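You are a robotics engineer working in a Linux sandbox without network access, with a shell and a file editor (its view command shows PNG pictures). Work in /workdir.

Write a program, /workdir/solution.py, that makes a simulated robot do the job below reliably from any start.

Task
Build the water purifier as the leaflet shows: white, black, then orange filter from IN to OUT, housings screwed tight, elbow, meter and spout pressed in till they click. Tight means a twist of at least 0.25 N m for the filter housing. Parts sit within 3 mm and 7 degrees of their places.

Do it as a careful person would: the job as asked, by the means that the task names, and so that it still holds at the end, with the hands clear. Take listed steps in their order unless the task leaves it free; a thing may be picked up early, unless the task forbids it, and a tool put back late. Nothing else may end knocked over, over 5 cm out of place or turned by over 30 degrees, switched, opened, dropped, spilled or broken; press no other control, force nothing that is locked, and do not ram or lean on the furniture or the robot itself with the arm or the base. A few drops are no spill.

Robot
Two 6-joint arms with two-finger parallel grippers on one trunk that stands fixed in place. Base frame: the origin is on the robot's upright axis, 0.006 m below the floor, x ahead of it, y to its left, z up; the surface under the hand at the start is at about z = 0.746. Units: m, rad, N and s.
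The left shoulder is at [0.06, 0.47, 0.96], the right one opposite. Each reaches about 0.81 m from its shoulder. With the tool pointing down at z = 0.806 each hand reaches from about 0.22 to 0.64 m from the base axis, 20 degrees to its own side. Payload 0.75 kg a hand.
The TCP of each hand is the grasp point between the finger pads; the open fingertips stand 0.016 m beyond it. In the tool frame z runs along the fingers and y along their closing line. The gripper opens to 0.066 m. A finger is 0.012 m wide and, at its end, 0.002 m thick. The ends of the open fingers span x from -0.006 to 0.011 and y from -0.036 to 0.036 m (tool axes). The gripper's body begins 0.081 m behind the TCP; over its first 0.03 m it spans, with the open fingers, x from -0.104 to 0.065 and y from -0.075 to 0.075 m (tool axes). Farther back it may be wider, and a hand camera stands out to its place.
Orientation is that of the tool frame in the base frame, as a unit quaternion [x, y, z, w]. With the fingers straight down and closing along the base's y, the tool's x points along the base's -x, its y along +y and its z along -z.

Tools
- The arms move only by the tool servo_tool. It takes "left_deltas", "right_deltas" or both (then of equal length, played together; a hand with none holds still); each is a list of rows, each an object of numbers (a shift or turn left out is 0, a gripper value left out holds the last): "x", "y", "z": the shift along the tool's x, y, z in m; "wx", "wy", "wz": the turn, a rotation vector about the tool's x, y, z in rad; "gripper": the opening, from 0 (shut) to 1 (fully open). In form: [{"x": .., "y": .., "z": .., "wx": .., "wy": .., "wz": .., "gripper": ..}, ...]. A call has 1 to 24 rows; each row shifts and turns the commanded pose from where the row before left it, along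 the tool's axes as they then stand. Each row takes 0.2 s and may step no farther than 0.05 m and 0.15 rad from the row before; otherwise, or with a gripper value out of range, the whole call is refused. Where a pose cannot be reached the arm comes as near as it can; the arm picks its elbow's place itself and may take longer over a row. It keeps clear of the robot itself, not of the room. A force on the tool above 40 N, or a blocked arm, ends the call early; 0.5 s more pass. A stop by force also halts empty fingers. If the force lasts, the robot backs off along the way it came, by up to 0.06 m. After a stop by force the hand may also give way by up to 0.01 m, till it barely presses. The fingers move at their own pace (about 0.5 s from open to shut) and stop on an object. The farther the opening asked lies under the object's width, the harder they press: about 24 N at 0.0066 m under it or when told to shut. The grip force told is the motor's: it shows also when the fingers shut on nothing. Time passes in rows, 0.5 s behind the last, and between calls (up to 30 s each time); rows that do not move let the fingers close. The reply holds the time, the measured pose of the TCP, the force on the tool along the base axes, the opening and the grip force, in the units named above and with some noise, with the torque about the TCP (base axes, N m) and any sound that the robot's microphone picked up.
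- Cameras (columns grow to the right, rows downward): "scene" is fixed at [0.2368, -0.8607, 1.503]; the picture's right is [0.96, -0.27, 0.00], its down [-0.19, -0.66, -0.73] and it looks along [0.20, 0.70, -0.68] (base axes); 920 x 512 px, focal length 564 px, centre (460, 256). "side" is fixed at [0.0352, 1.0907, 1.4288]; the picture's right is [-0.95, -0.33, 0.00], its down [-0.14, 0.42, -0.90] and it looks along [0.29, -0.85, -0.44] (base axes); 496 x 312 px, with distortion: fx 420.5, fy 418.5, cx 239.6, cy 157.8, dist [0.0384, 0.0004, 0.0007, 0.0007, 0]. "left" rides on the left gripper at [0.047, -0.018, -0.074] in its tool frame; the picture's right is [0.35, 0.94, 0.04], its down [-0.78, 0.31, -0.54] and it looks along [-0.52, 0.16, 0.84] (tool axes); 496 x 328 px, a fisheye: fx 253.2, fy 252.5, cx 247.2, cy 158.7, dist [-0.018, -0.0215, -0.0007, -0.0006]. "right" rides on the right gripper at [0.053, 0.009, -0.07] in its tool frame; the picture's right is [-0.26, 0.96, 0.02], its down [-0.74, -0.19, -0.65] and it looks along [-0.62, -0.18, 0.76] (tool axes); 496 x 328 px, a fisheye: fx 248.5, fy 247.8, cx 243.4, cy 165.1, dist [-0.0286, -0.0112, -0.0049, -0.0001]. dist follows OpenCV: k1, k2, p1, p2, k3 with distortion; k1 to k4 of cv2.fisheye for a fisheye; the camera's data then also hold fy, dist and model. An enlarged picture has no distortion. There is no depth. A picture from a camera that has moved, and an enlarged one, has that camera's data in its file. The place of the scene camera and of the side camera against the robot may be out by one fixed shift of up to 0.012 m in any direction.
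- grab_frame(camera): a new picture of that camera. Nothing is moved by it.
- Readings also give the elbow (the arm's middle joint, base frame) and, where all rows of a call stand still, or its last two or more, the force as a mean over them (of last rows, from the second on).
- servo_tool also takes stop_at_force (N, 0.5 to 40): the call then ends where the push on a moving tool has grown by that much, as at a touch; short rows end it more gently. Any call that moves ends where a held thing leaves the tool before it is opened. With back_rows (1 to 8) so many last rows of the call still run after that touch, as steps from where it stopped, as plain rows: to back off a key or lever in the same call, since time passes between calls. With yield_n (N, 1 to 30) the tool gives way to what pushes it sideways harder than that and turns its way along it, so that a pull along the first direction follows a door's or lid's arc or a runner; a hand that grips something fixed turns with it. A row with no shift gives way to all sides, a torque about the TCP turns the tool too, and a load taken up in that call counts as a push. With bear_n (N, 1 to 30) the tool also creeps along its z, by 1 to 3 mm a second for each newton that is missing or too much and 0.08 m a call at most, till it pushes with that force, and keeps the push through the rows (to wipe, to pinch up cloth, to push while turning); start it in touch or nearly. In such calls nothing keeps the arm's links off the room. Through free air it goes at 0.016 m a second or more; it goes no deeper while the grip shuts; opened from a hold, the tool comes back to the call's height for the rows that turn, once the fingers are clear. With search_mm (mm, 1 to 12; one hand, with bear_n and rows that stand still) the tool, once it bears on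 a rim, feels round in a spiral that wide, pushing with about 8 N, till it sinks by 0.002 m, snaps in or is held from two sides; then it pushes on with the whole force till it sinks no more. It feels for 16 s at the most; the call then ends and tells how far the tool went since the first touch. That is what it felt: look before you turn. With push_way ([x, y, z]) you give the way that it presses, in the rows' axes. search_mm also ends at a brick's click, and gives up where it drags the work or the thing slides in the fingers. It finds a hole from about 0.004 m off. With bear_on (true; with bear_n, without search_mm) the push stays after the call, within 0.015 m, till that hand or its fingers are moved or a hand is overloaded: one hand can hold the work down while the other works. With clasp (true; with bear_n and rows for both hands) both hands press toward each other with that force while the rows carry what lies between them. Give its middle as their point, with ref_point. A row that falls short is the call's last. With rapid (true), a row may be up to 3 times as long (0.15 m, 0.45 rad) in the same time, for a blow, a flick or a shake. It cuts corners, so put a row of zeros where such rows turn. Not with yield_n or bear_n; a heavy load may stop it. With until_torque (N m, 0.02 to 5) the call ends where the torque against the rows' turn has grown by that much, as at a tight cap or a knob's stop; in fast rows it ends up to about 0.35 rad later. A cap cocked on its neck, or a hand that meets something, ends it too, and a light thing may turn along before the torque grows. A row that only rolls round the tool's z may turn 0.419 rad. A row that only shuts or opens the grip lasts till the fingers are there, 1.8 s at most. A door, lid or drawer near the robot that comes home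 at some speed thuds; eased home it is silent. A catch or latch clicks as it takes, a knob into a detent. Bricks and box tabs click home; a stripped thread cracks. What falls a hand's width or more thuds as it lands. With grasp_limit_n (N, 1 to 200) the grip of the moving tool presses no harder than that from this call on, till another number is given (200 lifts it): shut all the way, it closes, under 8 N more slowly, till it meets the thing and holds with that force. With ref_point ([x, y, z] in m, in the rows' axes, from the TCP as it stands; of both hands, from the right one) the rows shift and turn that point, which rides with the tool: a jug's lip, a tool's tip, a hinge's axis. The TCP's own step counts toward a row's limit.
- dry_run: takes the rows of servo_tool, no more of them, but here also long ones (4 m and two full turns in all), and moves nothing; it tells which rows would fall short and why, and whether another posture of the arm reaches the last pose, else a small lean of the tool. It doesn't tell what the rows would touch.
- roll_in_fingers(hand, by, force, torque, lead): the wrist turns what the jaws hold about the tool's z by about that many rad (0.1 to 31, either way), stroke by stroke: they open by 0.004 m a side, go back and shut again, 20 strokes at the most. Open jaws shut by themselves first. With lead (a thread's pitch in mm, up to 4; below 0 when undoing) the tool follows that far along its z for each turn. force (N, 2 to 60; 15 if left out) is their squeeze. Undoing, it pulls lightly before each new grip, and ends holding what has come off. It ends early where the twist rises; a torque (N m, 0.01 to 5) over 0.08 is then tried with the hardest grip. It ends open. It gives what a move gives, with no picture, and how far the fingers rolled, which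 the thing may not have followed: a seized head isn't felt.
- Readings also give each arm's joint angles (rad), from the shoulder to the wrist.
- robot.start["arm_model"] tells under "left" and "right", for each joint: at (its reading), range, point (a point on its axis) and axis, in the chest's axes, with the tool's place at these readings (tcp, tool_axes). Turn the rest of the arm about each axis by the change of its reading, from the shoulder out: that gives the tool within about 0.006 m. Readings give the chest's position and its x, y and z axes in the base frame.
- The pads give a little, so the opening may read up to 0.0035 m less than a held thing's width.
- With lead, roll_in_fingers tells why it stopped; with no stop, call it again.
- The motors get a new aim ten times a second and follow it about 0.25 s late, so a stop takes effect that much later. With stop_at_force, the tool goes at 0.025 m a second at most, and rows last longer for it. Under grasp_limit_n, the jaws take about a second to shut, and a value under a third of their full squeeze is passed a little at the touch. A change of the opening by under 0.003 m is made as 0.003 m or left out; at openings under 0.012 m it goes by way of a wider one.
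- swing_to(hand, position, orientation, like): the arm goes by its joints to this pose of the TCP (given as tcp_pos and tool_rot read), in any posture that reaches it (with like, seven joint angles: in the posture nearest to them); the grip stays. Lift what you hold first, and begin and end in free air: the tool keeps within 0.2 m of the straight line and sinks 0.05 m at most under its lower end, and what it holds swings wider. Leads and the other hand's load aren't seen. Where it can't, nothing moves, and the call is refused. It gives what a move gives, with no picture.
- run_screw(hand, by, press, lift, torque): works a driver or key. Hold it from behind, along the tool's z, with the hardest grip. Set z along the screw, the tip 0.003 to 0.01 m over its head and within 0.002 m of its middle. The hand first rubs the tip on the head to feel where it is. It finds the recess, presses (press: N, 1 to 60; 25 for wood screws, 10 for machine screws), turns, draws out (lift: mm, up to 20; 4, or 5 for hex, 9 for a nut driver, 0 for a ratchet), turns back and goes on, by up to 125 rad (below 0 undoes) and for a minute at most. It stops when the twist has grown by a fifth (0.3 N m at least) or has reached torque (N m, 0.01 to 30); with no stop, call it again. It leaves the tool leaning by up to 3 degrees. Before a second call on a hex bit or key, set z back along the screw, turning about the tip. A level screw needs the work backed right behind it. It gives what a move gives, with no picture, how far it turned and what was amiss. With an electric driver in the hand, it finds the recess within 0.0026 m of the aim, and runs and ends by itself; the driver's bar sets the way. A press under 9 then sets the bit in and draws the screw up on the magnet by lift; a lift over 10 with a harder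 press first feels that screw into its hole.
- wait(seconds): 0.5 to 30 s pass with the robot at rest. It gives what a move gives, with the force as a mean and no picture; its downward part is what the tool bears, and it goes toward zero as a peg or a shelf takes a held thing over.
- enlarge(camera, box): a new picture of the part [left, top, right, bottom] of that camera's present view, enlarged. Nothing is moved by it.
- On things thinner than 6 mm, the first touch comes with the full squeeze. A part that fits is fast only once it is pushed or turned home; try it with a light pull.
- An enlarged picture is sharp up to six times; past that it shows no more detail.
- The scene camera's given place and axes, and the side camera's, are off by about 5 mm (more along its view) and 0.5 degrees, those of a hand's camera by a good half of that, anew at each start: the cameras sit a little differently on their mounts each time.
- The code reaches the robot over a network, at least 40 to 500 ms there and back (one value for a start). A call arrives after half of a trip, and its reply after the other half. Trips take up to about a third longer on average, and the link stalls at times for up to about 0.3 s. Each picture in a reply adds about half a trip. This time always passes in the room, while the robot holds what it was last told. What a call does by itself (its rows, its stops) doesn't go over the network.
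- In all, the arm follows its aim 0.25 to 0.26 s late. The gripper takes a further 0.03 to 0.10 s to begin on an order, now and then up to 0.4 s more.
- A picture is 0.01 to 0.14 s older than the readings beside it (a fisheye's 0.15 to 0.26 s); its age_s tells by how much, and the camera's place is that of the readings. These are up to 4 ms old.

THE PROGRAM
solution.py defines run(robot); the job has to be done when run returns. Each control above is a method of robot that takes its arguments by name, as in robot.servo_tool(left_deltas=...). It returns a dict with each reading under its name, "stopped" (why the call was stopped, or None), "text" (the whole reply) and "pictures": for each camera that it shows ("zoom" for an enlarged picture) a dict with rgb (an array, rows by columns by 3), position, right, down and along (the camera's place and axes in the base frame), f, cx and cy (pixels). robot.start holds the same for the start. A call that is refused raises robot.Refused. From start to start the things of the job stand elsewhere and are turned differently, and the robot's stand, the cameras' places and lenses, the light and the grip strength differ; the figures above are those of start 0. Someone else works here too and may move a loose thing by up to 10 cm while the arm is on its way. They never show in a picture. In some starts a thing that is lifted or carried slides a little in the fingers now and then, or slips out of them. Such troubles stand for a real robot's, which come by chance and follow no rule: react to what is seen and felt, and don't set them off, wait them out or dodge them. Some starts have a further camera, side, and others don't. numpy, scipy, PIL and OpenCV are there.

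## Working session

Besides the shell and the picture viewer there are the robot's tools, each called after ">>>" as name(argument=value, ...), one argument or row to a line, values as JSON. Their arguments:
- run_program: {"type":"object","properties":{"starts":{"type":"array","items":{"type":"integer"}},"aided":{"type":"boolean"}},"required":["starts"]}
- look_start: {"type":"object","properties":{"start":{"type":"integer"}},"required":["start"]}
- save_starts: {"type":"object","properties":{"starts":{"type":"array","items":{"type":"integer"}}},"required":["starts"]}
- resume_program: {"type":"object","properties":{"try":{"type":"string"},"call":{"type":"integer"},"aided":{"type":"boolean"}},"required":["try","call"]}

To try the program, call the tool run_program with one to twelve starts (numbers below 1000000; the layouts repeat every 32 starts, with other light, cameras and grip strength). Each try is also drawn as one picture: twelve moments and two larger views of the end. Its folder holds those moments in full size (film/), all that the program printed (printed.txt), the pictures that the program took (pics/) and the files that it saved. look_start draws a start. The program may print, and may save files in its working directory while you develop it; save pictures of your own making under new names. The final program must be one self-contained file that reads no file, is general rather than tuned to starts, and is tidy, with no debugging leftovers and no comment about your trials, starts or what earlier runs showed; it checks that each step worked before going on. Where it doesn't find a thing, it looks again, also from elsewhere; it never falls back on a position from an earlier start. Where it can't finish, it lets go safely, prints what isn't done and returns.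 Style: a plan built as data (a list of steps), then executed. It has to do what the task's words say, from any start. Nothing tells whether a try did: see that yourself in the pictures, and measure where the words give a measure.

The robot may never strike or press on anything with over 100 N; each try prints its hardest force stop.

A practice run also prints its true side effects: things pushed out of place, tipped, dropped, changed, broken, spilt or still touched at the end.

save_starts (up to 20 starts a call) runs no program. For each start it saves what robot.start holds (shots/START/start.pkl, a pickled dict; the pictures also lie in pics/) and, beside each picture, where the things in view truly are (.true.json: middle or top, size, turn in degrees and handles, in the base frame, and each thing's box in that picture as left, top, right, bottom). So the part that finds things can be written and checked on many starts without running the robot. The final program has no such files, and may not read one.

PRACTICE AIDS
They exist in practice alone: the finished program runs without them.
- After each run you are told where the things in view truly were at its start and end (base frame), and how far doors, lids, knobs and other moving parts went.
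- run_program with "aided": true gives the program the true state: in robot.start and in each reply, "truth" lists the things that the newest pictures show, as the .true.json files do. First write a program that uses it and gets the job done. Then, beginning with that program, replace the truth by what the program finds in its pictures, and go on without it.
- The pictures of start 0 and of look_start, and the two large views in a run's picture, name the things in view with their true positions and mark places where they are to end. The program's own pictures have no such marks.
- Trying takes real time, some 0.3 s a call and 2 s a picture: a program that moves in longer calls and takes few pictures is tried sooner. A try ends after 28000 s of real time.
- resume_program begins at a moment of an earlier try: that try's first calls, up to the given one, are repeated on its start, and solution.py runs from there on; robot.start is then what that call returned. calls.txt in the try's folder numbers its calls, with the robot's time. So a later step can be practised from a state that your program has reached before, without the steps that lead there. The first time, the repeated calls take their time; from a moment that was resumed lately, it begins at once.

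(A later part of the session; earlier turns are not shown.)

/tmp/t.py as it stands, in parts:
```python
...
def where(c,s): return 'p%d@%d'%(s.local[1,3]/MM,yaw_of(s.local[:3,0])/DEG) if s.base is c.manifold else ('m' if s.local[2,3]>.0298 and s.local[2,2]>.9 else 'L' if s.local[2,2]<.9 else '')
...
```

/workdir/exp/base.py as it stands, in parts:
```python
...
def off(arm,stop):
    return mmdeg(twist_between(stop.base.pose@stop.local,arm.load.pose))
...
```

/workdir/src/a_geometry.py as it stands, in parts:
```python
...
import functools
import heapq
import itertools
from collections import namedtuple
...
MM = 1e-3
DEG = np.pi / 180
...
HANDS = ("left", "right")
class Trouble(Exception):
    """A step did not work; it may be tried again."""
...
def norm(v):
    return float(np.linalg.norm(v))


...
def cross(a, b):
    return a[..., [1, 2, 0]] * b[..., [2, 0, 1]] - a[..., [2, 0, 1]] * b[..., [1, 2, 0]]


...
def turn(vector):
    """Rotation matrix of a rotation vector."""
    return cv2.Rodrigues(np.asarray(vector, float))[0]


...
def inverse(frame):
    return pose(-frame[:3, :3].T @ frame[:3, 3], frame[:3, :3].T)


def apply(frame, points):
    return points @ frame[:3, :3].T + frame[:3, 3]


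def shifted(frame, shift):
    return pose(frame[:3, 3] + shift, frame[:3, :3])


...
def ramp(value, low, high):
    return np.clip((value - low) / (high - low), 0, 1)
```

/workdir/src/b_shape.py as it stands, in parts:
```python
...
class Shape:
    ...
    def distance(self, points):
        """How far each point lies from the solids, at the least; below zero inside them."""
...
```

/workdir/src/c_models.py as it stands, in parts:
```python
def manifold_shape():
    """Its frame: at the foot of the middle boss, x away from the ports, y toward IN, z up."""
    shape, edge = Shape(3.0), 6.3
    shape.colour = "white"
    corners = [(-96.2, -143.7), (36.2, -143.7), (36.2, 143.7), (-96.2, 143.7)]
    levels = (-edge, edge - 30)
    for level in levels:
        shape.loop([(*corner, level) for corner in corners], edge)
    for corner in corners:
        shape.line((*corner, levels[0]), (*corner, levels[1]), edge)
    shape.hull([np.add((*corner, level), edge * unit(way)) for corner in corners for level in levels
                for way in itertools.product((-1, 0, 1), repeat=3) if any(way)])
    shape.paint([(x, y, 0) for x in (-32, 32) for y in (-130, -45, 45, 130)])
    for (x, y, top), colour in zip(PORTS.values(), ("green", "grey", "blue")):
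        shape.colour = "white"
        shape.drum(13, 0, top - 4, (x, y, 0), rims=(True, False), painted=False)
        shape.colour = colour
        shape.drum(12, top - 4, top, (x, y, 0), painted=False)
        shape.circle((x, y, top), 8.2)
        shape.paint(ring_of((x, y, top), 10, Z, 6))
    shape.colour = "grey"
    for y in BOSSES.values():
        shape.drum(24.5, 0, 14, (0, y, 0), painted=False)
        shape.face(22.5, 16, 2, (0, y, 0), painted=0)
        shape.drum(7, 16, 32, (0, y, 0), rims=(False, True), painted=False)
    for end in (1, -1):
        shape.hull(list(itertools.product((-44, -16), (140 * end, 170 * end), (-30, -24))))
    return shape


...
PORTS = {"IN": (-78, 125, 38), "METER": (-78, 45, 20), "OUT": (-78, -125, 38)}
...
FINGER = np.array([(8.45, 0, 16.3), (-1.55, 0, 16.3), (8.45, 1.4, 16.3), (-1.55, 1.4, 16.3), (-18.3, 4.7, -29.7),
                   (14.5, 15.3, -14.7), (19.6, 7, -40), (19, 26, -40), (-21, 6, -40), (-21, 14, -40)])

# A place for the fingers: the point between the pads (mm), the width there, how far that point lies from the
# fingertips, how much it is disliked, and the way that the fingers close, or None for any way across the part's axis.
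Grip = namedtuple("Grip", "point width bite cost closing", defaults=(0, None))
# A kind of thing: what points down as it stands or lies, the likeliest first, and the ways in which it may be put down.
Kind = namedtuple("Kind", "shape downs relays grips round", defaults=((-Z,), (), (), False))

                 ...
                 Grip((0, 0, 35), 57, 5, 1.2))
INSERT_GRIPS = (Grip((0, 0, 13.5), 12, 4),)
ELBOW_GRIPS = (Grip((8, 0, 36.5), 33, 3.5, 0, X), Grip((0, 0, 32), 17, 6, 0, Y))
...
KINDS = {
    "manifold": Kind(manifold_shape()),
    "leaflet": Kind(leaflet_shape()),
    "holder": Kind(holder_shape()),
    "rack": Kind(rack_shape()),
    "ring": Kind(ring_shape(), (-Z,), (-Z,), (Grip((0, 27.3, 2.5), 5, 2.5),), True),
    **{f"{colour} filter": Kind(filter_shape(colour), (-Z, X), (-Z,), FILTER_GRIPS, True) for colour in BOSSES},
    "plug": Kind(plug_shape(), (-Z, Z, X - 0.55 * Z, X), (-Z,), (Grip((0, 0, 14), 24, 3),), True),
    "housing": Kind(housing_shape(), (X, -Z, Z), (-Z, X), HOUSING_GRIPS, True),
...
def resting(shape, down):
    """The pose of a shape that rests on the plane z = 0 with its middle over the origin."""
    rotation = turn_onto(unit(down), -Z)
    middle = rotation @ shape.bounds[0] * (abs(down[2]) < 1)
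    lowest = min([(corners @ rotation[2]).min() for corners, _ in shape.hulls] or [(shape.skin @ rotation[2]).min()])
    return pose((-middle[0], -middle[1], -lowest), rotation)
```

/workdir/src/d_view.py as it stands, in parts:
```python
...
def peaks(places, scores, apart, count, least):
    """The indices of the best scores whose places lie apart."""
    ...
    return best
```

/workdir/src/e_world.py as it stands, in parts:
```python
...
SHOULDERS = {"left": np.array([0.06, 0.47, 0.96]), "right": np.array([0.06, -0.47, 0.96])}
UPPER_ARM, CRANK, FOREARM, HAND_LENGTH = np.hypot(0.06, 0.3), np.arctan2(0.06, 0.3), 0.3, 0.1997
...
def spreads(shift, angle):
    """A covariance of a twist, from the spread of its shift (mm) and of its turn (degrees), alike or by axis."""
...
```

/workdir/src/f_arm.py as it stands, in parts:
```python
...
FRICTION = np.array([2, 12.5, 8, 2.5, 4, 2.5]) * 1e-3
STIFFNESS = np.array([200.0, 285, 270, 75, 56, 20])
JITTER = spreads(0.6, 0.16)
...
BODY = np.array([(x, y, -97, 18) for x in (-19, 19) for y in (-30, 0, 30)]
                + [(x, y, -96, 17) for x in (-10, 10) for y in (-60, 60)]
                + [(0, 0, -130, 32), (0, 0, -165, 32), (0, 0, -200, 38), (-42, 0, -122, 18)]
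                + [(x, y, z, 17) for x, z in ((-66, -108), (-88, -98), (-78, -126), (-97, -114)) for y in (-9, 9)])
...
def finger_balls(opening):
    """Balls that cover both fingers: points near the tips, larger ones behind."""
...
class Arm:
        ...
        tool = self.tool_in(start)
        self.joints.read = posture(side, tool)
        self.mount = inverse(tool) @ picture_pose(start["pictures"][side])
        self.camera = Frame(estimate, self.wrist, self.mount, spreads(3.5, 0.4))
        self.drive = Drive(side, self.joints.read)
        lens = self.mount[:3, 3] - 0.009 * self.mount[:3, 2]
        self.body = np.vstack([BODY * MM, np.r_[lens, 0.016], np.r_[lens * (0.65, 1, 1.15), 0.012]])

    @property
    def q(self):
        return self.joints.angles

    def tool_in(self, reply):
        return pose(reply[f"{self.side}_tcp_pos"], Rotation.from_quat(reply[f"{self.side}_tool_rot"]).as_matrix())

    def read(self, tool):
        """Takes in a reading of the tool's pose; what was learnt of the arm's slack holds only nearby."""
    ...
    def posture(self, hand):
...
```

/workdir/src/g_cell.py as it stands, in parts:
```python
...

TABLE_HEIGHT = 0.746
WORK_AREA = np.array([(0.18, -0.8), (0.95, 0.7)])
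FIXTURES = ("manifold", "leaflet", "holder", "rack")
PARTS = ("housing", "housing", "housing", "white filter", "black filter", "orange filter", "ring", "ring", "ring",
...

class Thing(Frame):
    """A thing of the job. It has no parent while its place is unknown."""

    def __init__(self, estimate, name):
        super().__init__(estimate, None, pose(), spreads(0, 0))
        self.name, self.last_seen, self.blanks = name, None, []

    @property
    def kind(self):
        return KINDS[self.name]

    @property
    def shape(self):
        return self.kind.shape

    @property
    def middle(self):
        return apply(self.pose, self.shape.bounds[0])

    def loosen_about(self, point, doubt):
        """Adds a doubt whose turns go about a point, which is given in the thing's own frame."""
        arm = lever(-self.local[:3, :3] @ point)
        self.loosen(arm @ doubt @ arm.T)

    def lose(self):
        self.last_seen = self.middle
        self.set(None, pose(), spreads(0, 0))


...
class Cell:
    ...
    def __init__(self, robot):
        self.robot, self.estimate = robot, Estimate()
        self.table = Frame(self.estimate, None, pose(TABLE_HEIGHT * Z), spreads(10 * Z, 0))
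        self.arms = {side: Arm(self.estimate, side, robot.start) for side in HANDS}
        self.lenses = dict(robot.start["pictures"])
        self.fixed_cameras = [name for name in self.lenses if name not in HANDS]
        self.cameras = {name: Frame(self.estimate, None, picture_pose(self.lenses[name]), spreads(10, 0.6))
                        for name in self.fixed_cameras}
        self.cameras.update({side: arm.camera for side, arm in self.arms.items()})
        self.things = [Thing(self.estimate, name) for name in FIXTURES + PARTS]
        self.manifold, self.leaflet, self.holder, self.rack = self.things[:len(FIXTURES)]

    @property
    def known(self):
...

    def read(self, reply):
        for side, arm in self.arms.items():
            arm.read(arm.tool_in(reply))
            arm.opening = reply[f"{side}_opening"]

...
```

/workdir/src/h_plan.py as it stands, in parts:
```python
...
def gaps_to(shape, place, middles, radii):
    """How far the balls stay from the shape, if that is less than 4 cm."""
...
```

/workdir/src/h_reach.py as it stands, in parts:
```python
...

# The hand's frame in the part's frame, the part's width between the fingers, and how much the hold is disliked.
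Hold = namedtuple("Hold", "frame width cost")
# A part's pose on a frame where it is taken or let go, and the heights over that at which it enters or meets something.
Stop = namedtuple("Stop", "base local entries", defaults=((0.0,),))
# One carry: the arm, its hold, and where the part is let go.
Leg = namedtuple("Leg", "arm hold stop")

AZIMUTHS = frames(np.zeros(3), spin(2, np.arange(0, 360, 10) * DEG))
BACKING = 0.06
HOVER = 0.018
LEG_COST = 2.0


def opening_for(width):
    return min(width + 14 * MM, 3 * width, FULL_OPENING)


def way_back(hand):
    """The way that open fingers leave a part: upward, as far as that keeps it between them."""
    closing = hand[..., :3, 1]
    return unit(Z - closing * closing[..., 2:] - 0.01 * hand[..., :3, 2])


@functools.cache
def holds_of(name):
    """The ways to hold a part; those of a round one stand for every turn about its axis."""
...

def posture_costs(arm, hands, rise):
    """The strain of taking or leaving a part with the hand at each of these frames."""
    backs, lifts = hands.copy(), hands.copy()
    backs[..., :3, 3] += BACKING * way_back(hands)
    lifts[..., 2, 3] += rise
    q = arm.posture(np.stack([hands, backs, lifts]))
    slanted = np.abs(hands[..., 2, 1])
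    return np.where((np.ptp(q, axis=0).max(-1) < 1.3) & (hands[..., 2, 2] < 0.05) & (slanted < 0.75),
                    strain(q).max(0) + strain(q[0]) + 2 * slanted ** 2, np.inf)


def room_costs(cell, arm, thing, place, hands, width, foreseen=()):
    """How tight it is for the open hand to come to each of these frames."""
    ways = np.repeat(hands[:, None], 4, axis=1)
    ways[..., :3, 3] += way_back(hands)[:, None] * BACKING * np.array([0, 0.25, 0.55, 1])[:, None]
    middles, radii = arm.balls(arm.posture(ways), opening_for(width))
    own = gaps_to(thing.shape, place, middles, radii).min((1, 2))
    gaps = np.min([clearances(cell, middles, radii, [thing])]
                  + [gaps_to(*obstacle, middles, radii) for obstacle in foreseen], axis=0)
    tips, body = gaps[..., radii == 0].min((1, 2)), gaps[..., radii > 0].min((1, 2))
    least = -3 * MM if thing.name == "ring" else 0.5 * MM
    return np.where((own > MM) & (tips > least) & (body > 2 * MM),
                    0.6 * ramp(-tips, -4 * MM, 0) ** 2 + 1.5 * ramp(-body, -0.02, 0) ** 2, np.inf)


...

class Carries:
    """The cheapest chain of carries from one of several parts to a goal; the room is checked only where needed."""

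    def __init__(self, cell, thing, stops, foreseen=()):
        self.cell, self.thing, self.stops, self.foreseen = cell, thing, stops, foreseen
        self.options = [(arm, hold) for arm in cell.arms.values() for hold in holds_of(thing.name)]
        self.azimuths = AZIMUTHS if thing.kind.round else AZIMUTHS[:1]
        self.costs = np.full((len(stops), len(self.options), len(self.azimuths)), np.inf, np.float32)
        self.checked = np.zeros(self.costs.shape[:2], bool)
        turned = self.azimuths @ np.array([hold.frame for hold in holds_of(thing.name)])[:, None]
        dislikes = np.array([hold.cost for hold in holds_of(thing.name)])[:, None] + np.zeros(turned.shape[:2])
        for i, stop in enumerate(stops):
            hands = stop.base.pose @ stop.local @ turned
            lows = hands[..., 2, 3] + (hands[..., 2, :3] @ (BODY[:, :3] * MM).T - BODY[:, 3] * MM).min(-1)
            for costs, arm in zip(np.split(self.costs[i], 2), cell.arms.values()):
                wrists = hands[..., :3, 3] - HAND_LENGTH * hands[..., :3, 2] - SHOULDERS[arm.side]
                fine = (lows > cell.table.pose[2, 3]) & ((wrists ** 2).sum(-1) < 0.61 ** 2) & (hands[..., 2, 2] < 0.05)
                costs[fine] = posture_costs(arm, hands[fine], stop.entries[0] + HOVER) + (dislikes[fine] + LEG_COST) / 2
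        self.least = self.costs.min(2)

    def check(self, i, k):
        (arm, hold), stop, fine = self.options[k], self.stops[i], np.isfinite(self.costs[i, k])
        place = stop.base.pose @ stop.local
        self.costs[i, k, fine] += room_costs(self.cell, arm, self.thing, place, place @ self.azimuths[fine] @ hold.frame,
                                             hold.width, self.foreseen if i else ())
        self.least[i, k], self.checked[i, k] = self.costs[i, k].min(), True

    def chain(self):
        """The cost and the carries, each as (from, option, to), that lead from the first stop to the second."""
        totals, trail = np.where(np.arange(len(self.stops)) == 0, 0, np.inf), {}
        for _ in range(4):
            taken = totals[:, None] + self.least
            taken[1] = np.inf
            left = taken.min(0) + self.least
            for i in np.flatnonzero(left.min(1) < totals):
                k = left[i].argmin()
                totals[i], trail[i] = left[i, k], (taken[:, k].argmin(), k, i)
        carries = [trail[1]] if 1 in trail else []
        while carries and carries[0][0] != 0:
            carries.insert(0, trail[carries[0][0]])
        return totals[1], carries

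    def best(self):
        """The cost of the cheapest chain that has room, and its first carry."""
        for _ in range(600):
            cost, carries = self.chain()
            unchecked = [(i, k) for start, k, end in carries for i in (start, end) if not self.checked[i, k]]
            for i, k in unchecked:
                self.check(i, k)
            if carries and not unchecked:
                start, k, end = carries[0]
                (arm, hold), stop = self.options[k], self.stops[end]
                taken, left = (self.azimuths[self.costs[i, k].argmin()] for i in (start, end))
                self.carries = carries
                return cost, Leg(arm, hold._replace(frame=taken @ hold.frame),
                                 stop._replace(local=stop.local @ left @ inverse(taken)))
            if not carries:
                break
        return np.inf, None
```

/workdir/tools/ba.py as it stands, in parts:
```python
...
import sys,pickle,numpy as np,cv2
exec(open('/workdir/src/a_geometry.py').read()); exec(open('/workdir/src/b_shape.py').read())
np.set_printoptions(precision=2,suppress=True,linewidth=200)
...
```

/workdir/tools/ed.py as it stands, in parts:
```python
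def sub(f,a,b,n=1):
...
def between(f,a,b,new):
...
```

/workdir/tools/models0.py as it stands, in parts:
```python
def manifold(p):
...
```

View /workdir/start0/pics/000_scene.png

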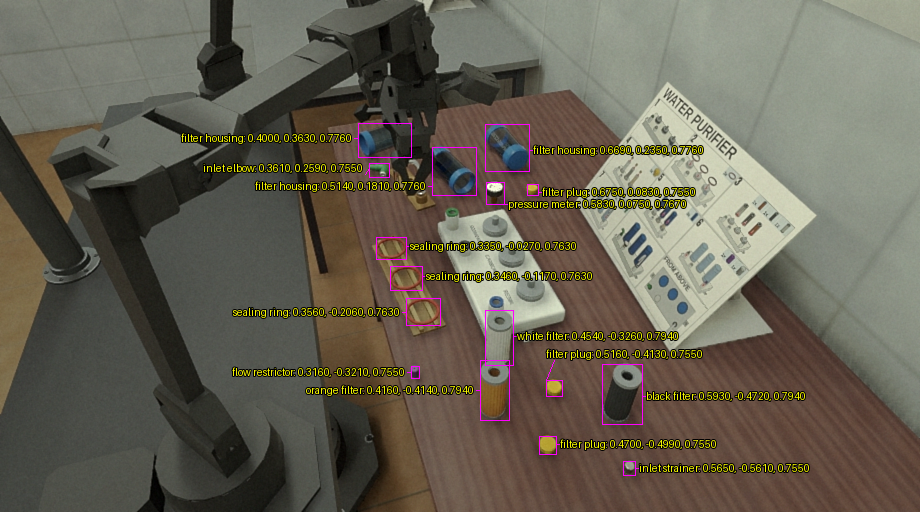

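```bash
cd /workdir && cat > /tmp/e.py <<'EOF'
exec(open('/workdir/tools/ed.py').read())
sub('src/a_geometry.py','import heapq\n','')
# models
sub('src/c_models.py','("green", "grey", "blue")','("green", "any", "blue")')
between('src/c_models.py','# A place for the fingers','# A kind of thing','''# A place for the fingers: the point between the pads (mm), the width there, how far that point lies from the
# fingertips, how much it is disliked, the way that the fingers close (None: any way across the part's axis), and the
# height on the part that fingers from above must not pass.
Grip = namedtuple("Grip", "point width bite cost closing floor", defaults=(0, None, None))
''')
sub('src/c_models.py','Grip((0, 0, 13.5), 12, 4)','Grip((0, 0, 13.5), 12, 4, floor=8)')
sub('src/c_models.py','Grip((0, 27.3, 2.5), 5, 2.5)','Grip((0, 27.3, 2.5), 5, 2.5, floor=0)')
sub('src/c_models.py','Grip((0, 0, 14), 24, 3)','Grip((0, 0, 13), 24, 3, floor=9.5)')
# things
between('src/g_cell.py','class Thing(Frame):','    @property','''class Thing(Frame):
    """A thing of the job. It has no parent while its place is unknown; its depth is the rise that frees it."""

    def __init__(self, estimate, name):
        super().__init__(estimate, None, pose(), spreads(0, 0))
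        self.name, self.depth, self.fitted = name, SOCKET_DEPTH, False
        self.last_seen, self.blanks = None, []

''')
sub('src/g_cell.py','''        self.last_seen = self.middle
''','''        self.last_seen, self.depth = self.middle, SOCKET_DEPTH
''')
sub('src/g_cell.py','TABLE_HEIGHT = 0.746\n','TABLE_HEIGHT = 0.746\nSOCKET_DEPTH = 0.016\n')
sub('src/f_arm.py','STIFFNESS = np.array([200.0, 285, 270, 75, 56, 20])','STIFFNESS = np.array([200.0, 285, 270, 75, 56, 9])')
between('src/h_reach.py',"# The hand's frame in the part's frame",'AZIMUTHS =','''# The hand's frame in the part's frame, the part's width between the fingers, and how much the hold is disliked.
Hold = namedtuple("Hold", "frame width cost")
# One carry: the part, the arm, its hold, where the part is let go, and whether that is its goal.
Leg = namedtuple("Leg", "thing arm hold stop last")


class Stop(namedtuple("Stop", "base local entries push", defaults=((0.0,), 0))):
    """A part's pose on a frame where it is taken or let go, the heights over that at which it enters or meets
    something, and the hardest push that it gets there."""

    @property
    def pose(self):
        return self.base.pose @ self.local

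    def offset(self, thing):
        """How far the part's foot is from the upright through the stop, and how high it is over the stop."""
        shift = thing.pose[:3, 3] - self.pose[:3, 3]
        return norm(shift[:2]), shift[2]

    def holds(self, thing):
        aside, height = self.offset(thing)
        return self.entries[-1] > 0 and aside < 5 * MM and height < self.entries[-1] - 2.5 * MM


''')
between('src/h_reach.py','@functools.cache\ndef holds_of','def posture_costs','''def hand_on(grip, closing, approach):
    """The hand's frame on a part that it holds at the grip."""
    rotation, tip = np.c_[cross(closing, approach), closing, approach], FINGER[0, 2]
    origin = grip.point - rotation @ (3.45 - 0.08 * grip.bite, 0, tip - grip.bite)
    if grip.floor is not None and approach[2] < -0.45:
        pad = origin + np.array([(x, 0, tip - back) for back in range(12)
                                 for x in np.linspace(-1.55 - 0.365 * back, 8.45 + 0.2 * back, 11)]) @ rotation.T
        rise = max(grip.floor - pad[:, 2].min(), 0) * Z
        touching = pad[np.abs((pad + rise - grip.point)[:, 2]) < 1.5]
        origin = origin + rise + (grip.point - touching.mean(0)) * (1, 1, 0)
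    return pose(origin * MM, rotation)


@functools.cache
def holds_of(name):
    """The ways to hold a part; those of a round one stand for every turn about its axis."""
    kind, holds = KINDS[name], []
    for grip in kind.grips:
        ways = [Y] if kind.round else [turn(angle * DEG * Z) @ X for angle in range(0, 180, 15)]
        balls = np.vstack([finger_balls(opening_for(grip.width * MM)), BODY * MM])
        for closing, tilt, flip in itertools.product(ways if grip.closing is None else [grip.closing],
                                                     np.arange(0 if kind.round else -170, 181, 10) * DEG, (1, -1)):
            frame = hand_on(grip, flip * closing, turn(closing * tilt) @ -Z)
            if (kind.shape.distance(apply(frame, balls[:, :3])) - balls[:, 3]).min() > 1.5 * MM:
                holds.append(Hold(frame, grip.width * MM, grip.cost + 0.25 * min(tilt ** 2, 1.2)))
    return holds


''')
between('src/h_reach.py','    least = -3 * MM','class Carries','''    return np.where((own > 0) & (tips > -2.5 * MM) & (body > 2 * MM), 0.6 * ramp(-tips, -4 * MM, 0) ** 2
                    + 3 * ramp(-tips, 0.5 * MM, 2.5 * MM) + 1.5 * ramp(-body, -0.02, 0) ** 2, np.inf)


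def free_spots(cell, thing, rest, apart, count):
    """Spots on the table, in its frame, with room for the part in that resting pose."""
    low, high, sides = cell.ground.min_bound, cell.ground.max_bound, cell.ground.equations
    spots = np.stack(np.meshgrid(*(np.arange(a, b, 0.02) for a, b in zip(low, high)), [0]), -1).reshape(-1, 3)
    spots = spots[(spots[:, :2] @ sides[:, :2].T + sides[:, 2]).max(1) < -0.01]
    radius = np.linalg.norm(apply(rest, thing.shape.skin)[:, :2], axis=1).max()
    columns = apply(cell.table.pose, spots[:, None] + np.array([0.004, 0.02, 0.06])[:, None] * Z)
    room = np.min([gaps_to(other.shape, other.pose, columns, np.array(radius)).min(1)
                   for other in cell.known if other is not thing], axis=0)
    room = np.minimum(room, 0.035) - 0.01 * np.linalg.norm(spots - (0.4, 0, 0), axis=1)
    return list(spots[peaks(spots, room, apart, count, 0.008)])


def relay_stops(cell, thing):
    """Where the part may be put down for a new hold, in each way that it can stand or lie."""
    stops = []
    for down in thing.kind.relays:
        rest = resting(thing.shape, down)
        if thing.kind.round and abs(down[2]) == 1:
            ledge = [apply(cell.manifold.local, np.array([-0.064, y, 0])) for y in (-0.07, -0.045, -0.02)]
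            ledge = [spot for spot in ledge if all(norm(other.local[:2, 3] - spot[:2]) > 0.09
                                                   for other in cell.loose if other is not thing)]
            stops += [Stop(cell.table, shifted(rest, spot)) for spot in free_spots(cell, thing, rest, 0.05, 60) + ledge]
        else:
            stops += [Stop(cell.table, pose(spot) @ spun @ rest)
                      for spot in free_spots(cell, thing, rest, 0.09, 24) for spun in AZIMUTHS[::3]]
    for port in RELAY_PORTS.get(thing.name, ()):
        foot = np.array(PORTS[port]) * MM - LOOSE_DEPTH * Z
        stops += [Stop(cell.manifold, pose(foot) @ spun, (LOOSE_DEPTH,)) for spun in AZIMUTHS[::3]]
    return stops


''')
between('src/h_reach.py','class Carries','','''class Carries:
    """The cheapest chain of carries that takes a part to the first of the stops, by way of the others if need be.

    The room for the hand is checked only where a chain needs it. Foreseen obstacles are pairs of a shape and its
    pose; with early, the part goes to a relay now, before they are there."""

    def __init__(self, cell, thing, stops, foreseen=(), early=False):
        self.cell, self.thing, self.foreseen, self.early = cell, thing, foreseen, early
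        self.stops = [Stop(thing.parent, thing.local, (thing.depth,))] + stops
        holder = cell.holder_of(thing)
        holds = holds_of(thing.name) + ([Hold(inverse(thing.local), holder.opening + MM, 2)] if holder else [])
        self.options = [(arm, hold) for arm in cell.arms.values() for hold in holds]
        self.azimuths = AZIMUTHS if thing.kind.round else AZIMUTHS[:1]
        self.costs = np.full((len(self.stops), len(self.options), len(self.azimuths)), np.inf, np.float32)
        self.checked = np.zeros(self.costs.shape[:2], bool)
        turned = self.azimuths @ np.array([hold.frame for hold in holds])[:, None]
        dislikes = np.array([hold.cost for hold in holds])[:, None] + np.zeros(turned.shape[:2])
        for i, stop in enumerate(self.stops):
            hands = stop.pose @ turned
            lows = hands[..., 2, 3] + (hands[..., 2, :3] @ (BODY[:, :3] * MM).T - BODY[:, 3] * MM).min(-1)
            for costs, arm in zip(np.split(self.costs[i], 2), cell.arms.values()):
                wrists = hands[..., :3, 3] - HAND_LENGTH * hands[..., :3, 2] - SHOULDERS[arm.side]
                fine = (lows > cell.table.pose[2, 3]) & ((wrists ** 2).sum(-1) < 0.61 ** 2) & (hands[..., 2, 2] < 0.05)
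                costs[fine] = posture_costs(arm, hands[fine], stop.entries[0] + HOVER) + (dislikes[fine] + LEG_COST) / 2
        if holder:
            self.costs[0], self.checked[0] = np.inf, True
            self.costs[0, (1 + HANDS.index(holder.side)) * len(holds) - 1, 0] = 0
        self.least = self.costs.min(2)

    def check(self, i, k):
        (arm, hold), place, fine = self.options[k], self.stops[i].pose, np.isfinite(self.costs[i, k])
        self.costs[i, k, fine] += room_costs(self.cell, arm, self.thing, place, place @ self.azimuths[fine] @ hold.frame,
                                             hold.width, () if self.early and i == 0 else self.foreseen)
        self.least[i, k], self.checked[i, k] = self.costs[i, k].min(), True

    def chain(self):
        """The cost of the cheapest chain, and its carries, each as (from, option, to)."""
        totals, trail = np.where(np.arange(len(self.stops)) == 0, 0, np.inf), {}
        for count in range(4):
            taken = totals[:, None] + self.least
            taken[0 if count else 1:2] = np.inf
            left = taken.min(0) + self.least
            if self.early and not count:
                left[1] = np.inf
            for i in np.flatnonzero(left.min(1) < totals):
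                k = left[i].argmin()
                totals[i], trail[i] = left[i, k], (taken[:, k].argmin(), k, i)
        carries = [trail[1]] if 1 in trail else []
        while carries and carries[0][0] != 0:
            carries.insert(0, trail[carries[0][0]])
        return totals[1], carries

    def best(self):
        """The cost of the cheapest chain that has room, and its first leg."""
        for _ in range(600):
            cost, carries = self.chain()
            if not carries:
                break
            unchecked = {(i, k) for start, k, end in carries for i in (start, end) if not self.checked[i, k]}
            for i, k in unchecked:
                self.check(i, k)
            if not unchecked:
                start, k, end = carries[0]
                (arm, hold), stop = self.options[k], self.stops[end]
                taken, left = (self.azimuths[self.costs[i, k].argmin()] for i in (start, end))
                return cost, Leg(self.thing, arm, hold._replace(frame=taken @ hold.frame),
                                 stop._replace(local=stop.local @ left @ inverse(taken)), end == 1)
        return np.inf, None


def next_leg(cell, things, goal, foreseen=()):
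    """The cost of bringing the handiest of the parts to the goal, and the first leg of that."""
    cost, leg = min((Carries(cell, thing, [goal], foreseen).best() for thing in things), key=lambda plan: plan[0])
    if cost < 2 * LEG_COST + 0.3:
        return cost, leg
    return min((Carries(cell, thing, [goal] + relay_stops(cell, thing), foreseen).best() for thing in things),
               key=lambda plan: plan[0])


def resting_leg(cell, thing):
    """The leg that puts a held part down on the nearest free spot, turned as it is."""
    rest = resting(thing.shape, -thing.pose[2, :3])
    rest = pose(rotation=thing.pose[:3, :3] @ rest[:3, :3].T) @ rest
    for spot in sorted(free_spots(cell, thing, rest, 0.05, 60), key=lambda spot: norm(spot[:2] - thing.middle[:2])):
        leg = Carries(cell, thing, [Stop(cell.table, shifted(rest, spot))]).best()[1]
        if leg:
            return leg._replace(last=False)
    raise Trouble(f"no place to put the {thing.name} down")


def longest_stroke(cell, thing):
    """The leg whose hold can turn an upright part farthest clockwise from where it takes it, and that angle."""
    carries, best, best_worth = Carries(cell, thing, []), None, 0
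    for k in np.flatnonzero(np.isfinite(carries.costs[0]).sum(1) > 4):
        carries.check(0, k)
        (arm, hold), costs = carries.options[k], carries.costs[0, k] - LEG_COST / 2
        q = arm.posture(thing.pose @ AZIMUTHS @ hold.frame)
        smooth = np.abs(q - np.roll(q, 1, axis=0)).max(1) < 0.5
        for first, count in itertools.product(range(len(AZIMUTHS)), range(4, 19)):
            passed = np.arange(first, first - count - 1, -1)
            worth = smooth[passed[:-1]].all() * (count - 2) / (1.5 + hold.cost + costs[passed].max())
            if worth > best_worth:
                taken = hold._replace(frame=AZIMUTHS[first] @ hold.frame)
                best, best_worth = (Leg(thing, arm, taken, carries.stops[0], False), count * 10 * DEG), worth
    if not best:
        raise Trouble(f"no room to turn the {thing.name}")
    return best
''')
sub('src/h_reach.py','LEG_COST = 2.0\n','''LEG_COST = 2.0
# The ports in which a fitting may stand loosely for a new hold, and how deep it then stands.
RELAY_PORTS = {"elbow": ("IN",), "spout": ("OUT", "METER")}
LOOSE_DEPTH = 0.012
''')
sub('src/g_cell.py','''        self.manifold, self.leaflet, self.holder, self.rack = self.things[:len(FIXTURES)]
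''','''        self.manifold, self.leaflet, self.holder, self.rack = self.things[:len(FIXTURES)]
        self.ground = None
''')
sub('src/g_cell.py','''    def read(self, reply):''','''    def holder_of(self, thing):
        return next((arm for arm in self.arms.values() if arm.load is thing), None)

    def mark_ground(self):
        """The table is known to lie at least between the things that stand on it."""
        self.ground = ConvexHull([thing.middle[:2] for thing in self.known if thing is not self.leaflet])

    def read(self, reply):''')
sub('src/h_reach.py','cell.holder_of','cell.arm_with'); sub('src/g_cell.py','def holder_of','def arm_with')
sub('src/h_reach.py','holder','bearer',0)
EOF
python3 /tmp/e.py && cat > /tmp/h.py <<'EOF'
exec(open('/workdir/tools/off.py').read())
for n in ('ring','plug','strainer'):
    print(n)
    for h in holds_of(n):
        t=np.arccos(-h.frame[2,2])/DEG
        if t<75:
            b=finger_balls(opening_for(h.width)); p=apply(h.frame,b[:,:3])
            print('  %3.0f %2d low %.1f gap %.1f'%(t,np.sign(h.frame[1,1]),p[:,2].min()/MM,(KINDS[n].shape.distance(p)-b[:,3]).min()/MM),h.frame[:3,3]/MM,end=';')
    print(len(holds_of(n)))
EOF
python3 /tmp/h.py; cat tools/lib.py | head -8
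```

```text
ring
    0  1 low 0.0 gap 4.5 [ 3.2 27.3 16.3];    0 -1 low 0.0 gap 4.5 [-3.2 27.3 16.3];   10  1 low -0.0 gap 4.1 [ 5.6 27.3 16.3];   10 -1 low 0.0 gap 4.2 [-0.8 27.3 17.5];   20  1 low -0.0 gap 4.0 [ 7.1 27.3 15.8];   20 -1 low -0.0 gap 4.0 [ 0.7 27.3 18.2];   30  1 low 0.0 gap 4.2 [ 7.8 27.3 14.9];   30 -1 low 0.0 gap 4.3 [ 2.4 27.3 18.3];   40  1 low 0.0 gap 4.4 [ 8.8 27.3 13.5];   40 -1 low 0.0 gap 4.5 [ 4.  27.3 17.9];   50  1 low 0.0 gap 3.4 [ 8.7 27.3 11.7];   50 -1 low 0.0 gap 4.4 [ 5.6 27.3 17. ];   60 -1 low 0.0 gap 2.9 [ 6.5 27.3 15.5];   70  1 low -2.9 gap 3.1 [14.1 27.3  4.2];28
plug
    0  1 low 10.0 gap 7.0 [ 3.2  0.  26.3];    0 -1 low 10.0 gap 7.0 [-3.2  0.  26.3];   10  1 low 9.5 gap 7.0 [ 5.3  0.  25.8];   10 -1 low 9.5 gap 7.0 [-1.1  0.  27. ];   20  1 low 9.5 gap 7.1 [ 7.   0.  25.3];   20 -1 low 9.5 gap 7.0 [ 1.2  0.  27.7];   30  1 low 9.5 gap 7.1 [ 8.2  0.  24.4];   30 -1 low 9.5 gap 7.1 [ 2.9  0.  27.8];   40  1 low 9.5 gap 7.0 [ 8.3  0.  23. ];   40 -1 low 9.5 gap 7.0 [ 4.1  0.  27.4];   50  1 low 9.5 gap 7.2 [ 8.6  0.  21.2];   50 -1 low 9.5 gap 7.1 [ 5.2  0.  26.5];   60  1 low 9.5 gap 7.4 [ 9.5  0.  19. ];   60 -1 low 9.5 gap 7.3 [ 6.3  0.  25. ];   70  1 low 7.5 gap 7.1 [13.6  0.  14.5];   70 -1 low 7.0 gap 7.2 [11.4  0.  20.6];38
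strainer
    0  1 low 9.5 gap 6.9 [ 3.1  0.  25.8];    0 -1 low 9.5 gap 6.9 [-3.1  0.  25.8];   10  1 low 8.7 gap 7.0 [ 5.   0.  25.1];   10 -1 low 8.6 gap 6.9 [-1.1  0.  26.2];   20  1 low 8.1 gap 7.1 [ 6.6  0.  24. ];   20 -1 low 8.0 gap 7.0 [ 0.9  0.  26.2];   30  1 low 8.0 gap 6.9 [ 7.6  0.  22.9];   30 -1 low 8.0 gap 7.0 [ 2.6  0.  26.3];   40  1 low 8.0 gap 6.9 [ 8.5  0.  21.5];   40 -1 low 8.0 gap 6.9 [ 4.3  0.  25.9];   50  1 low 8.0 gap 7.0 [ 9.8  0.  19.7];   50 -1 low 8.0 gap 7.0 [ 5.6  0.  25. ];   60  1 low 8.0 gap 7.1 [10.8  0.  17.5];   60 -1 low 8.0 gap 7.1 [ 7.4  0.  23.5];   70  1 low 7.7 gap 7.1 [12.6  0.  14.8];   70 -1 low 7.1 gap 7.0 [10.5  0.  20.6];38
import os; os.environ['OMP_NUM_THREADS']='1'; os.environ['OPENBLAS_NUM_THREADS']='1'
import sys,pickle,time,glob,json
for _f in LIB if 'LIB' in globals() else sorted(glob.glob('/workdir/src/[a-z]_*.py')): exec(compile(open(_f).read(),_f,'exec'))
np.set_printoptions(precision=2,suppress=True,linewidth=200)
def load(run): return pickle.load(open(f'/workdir/runs/{run}/log.pkl','rb'))
def save(im,name='a'): cv2.imwrite(f'/workdir/v/{name}.png',np.ascontiguousarray(im[...,::-1]))
def tile(ims,cols):
    h=max(i.shape[0] for i in ims);w=max(i.shape[1] for i in ims); M=np.zeros((h*((len(ims)+cols-1)//cols),w*cols,3),np.uint8)
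```

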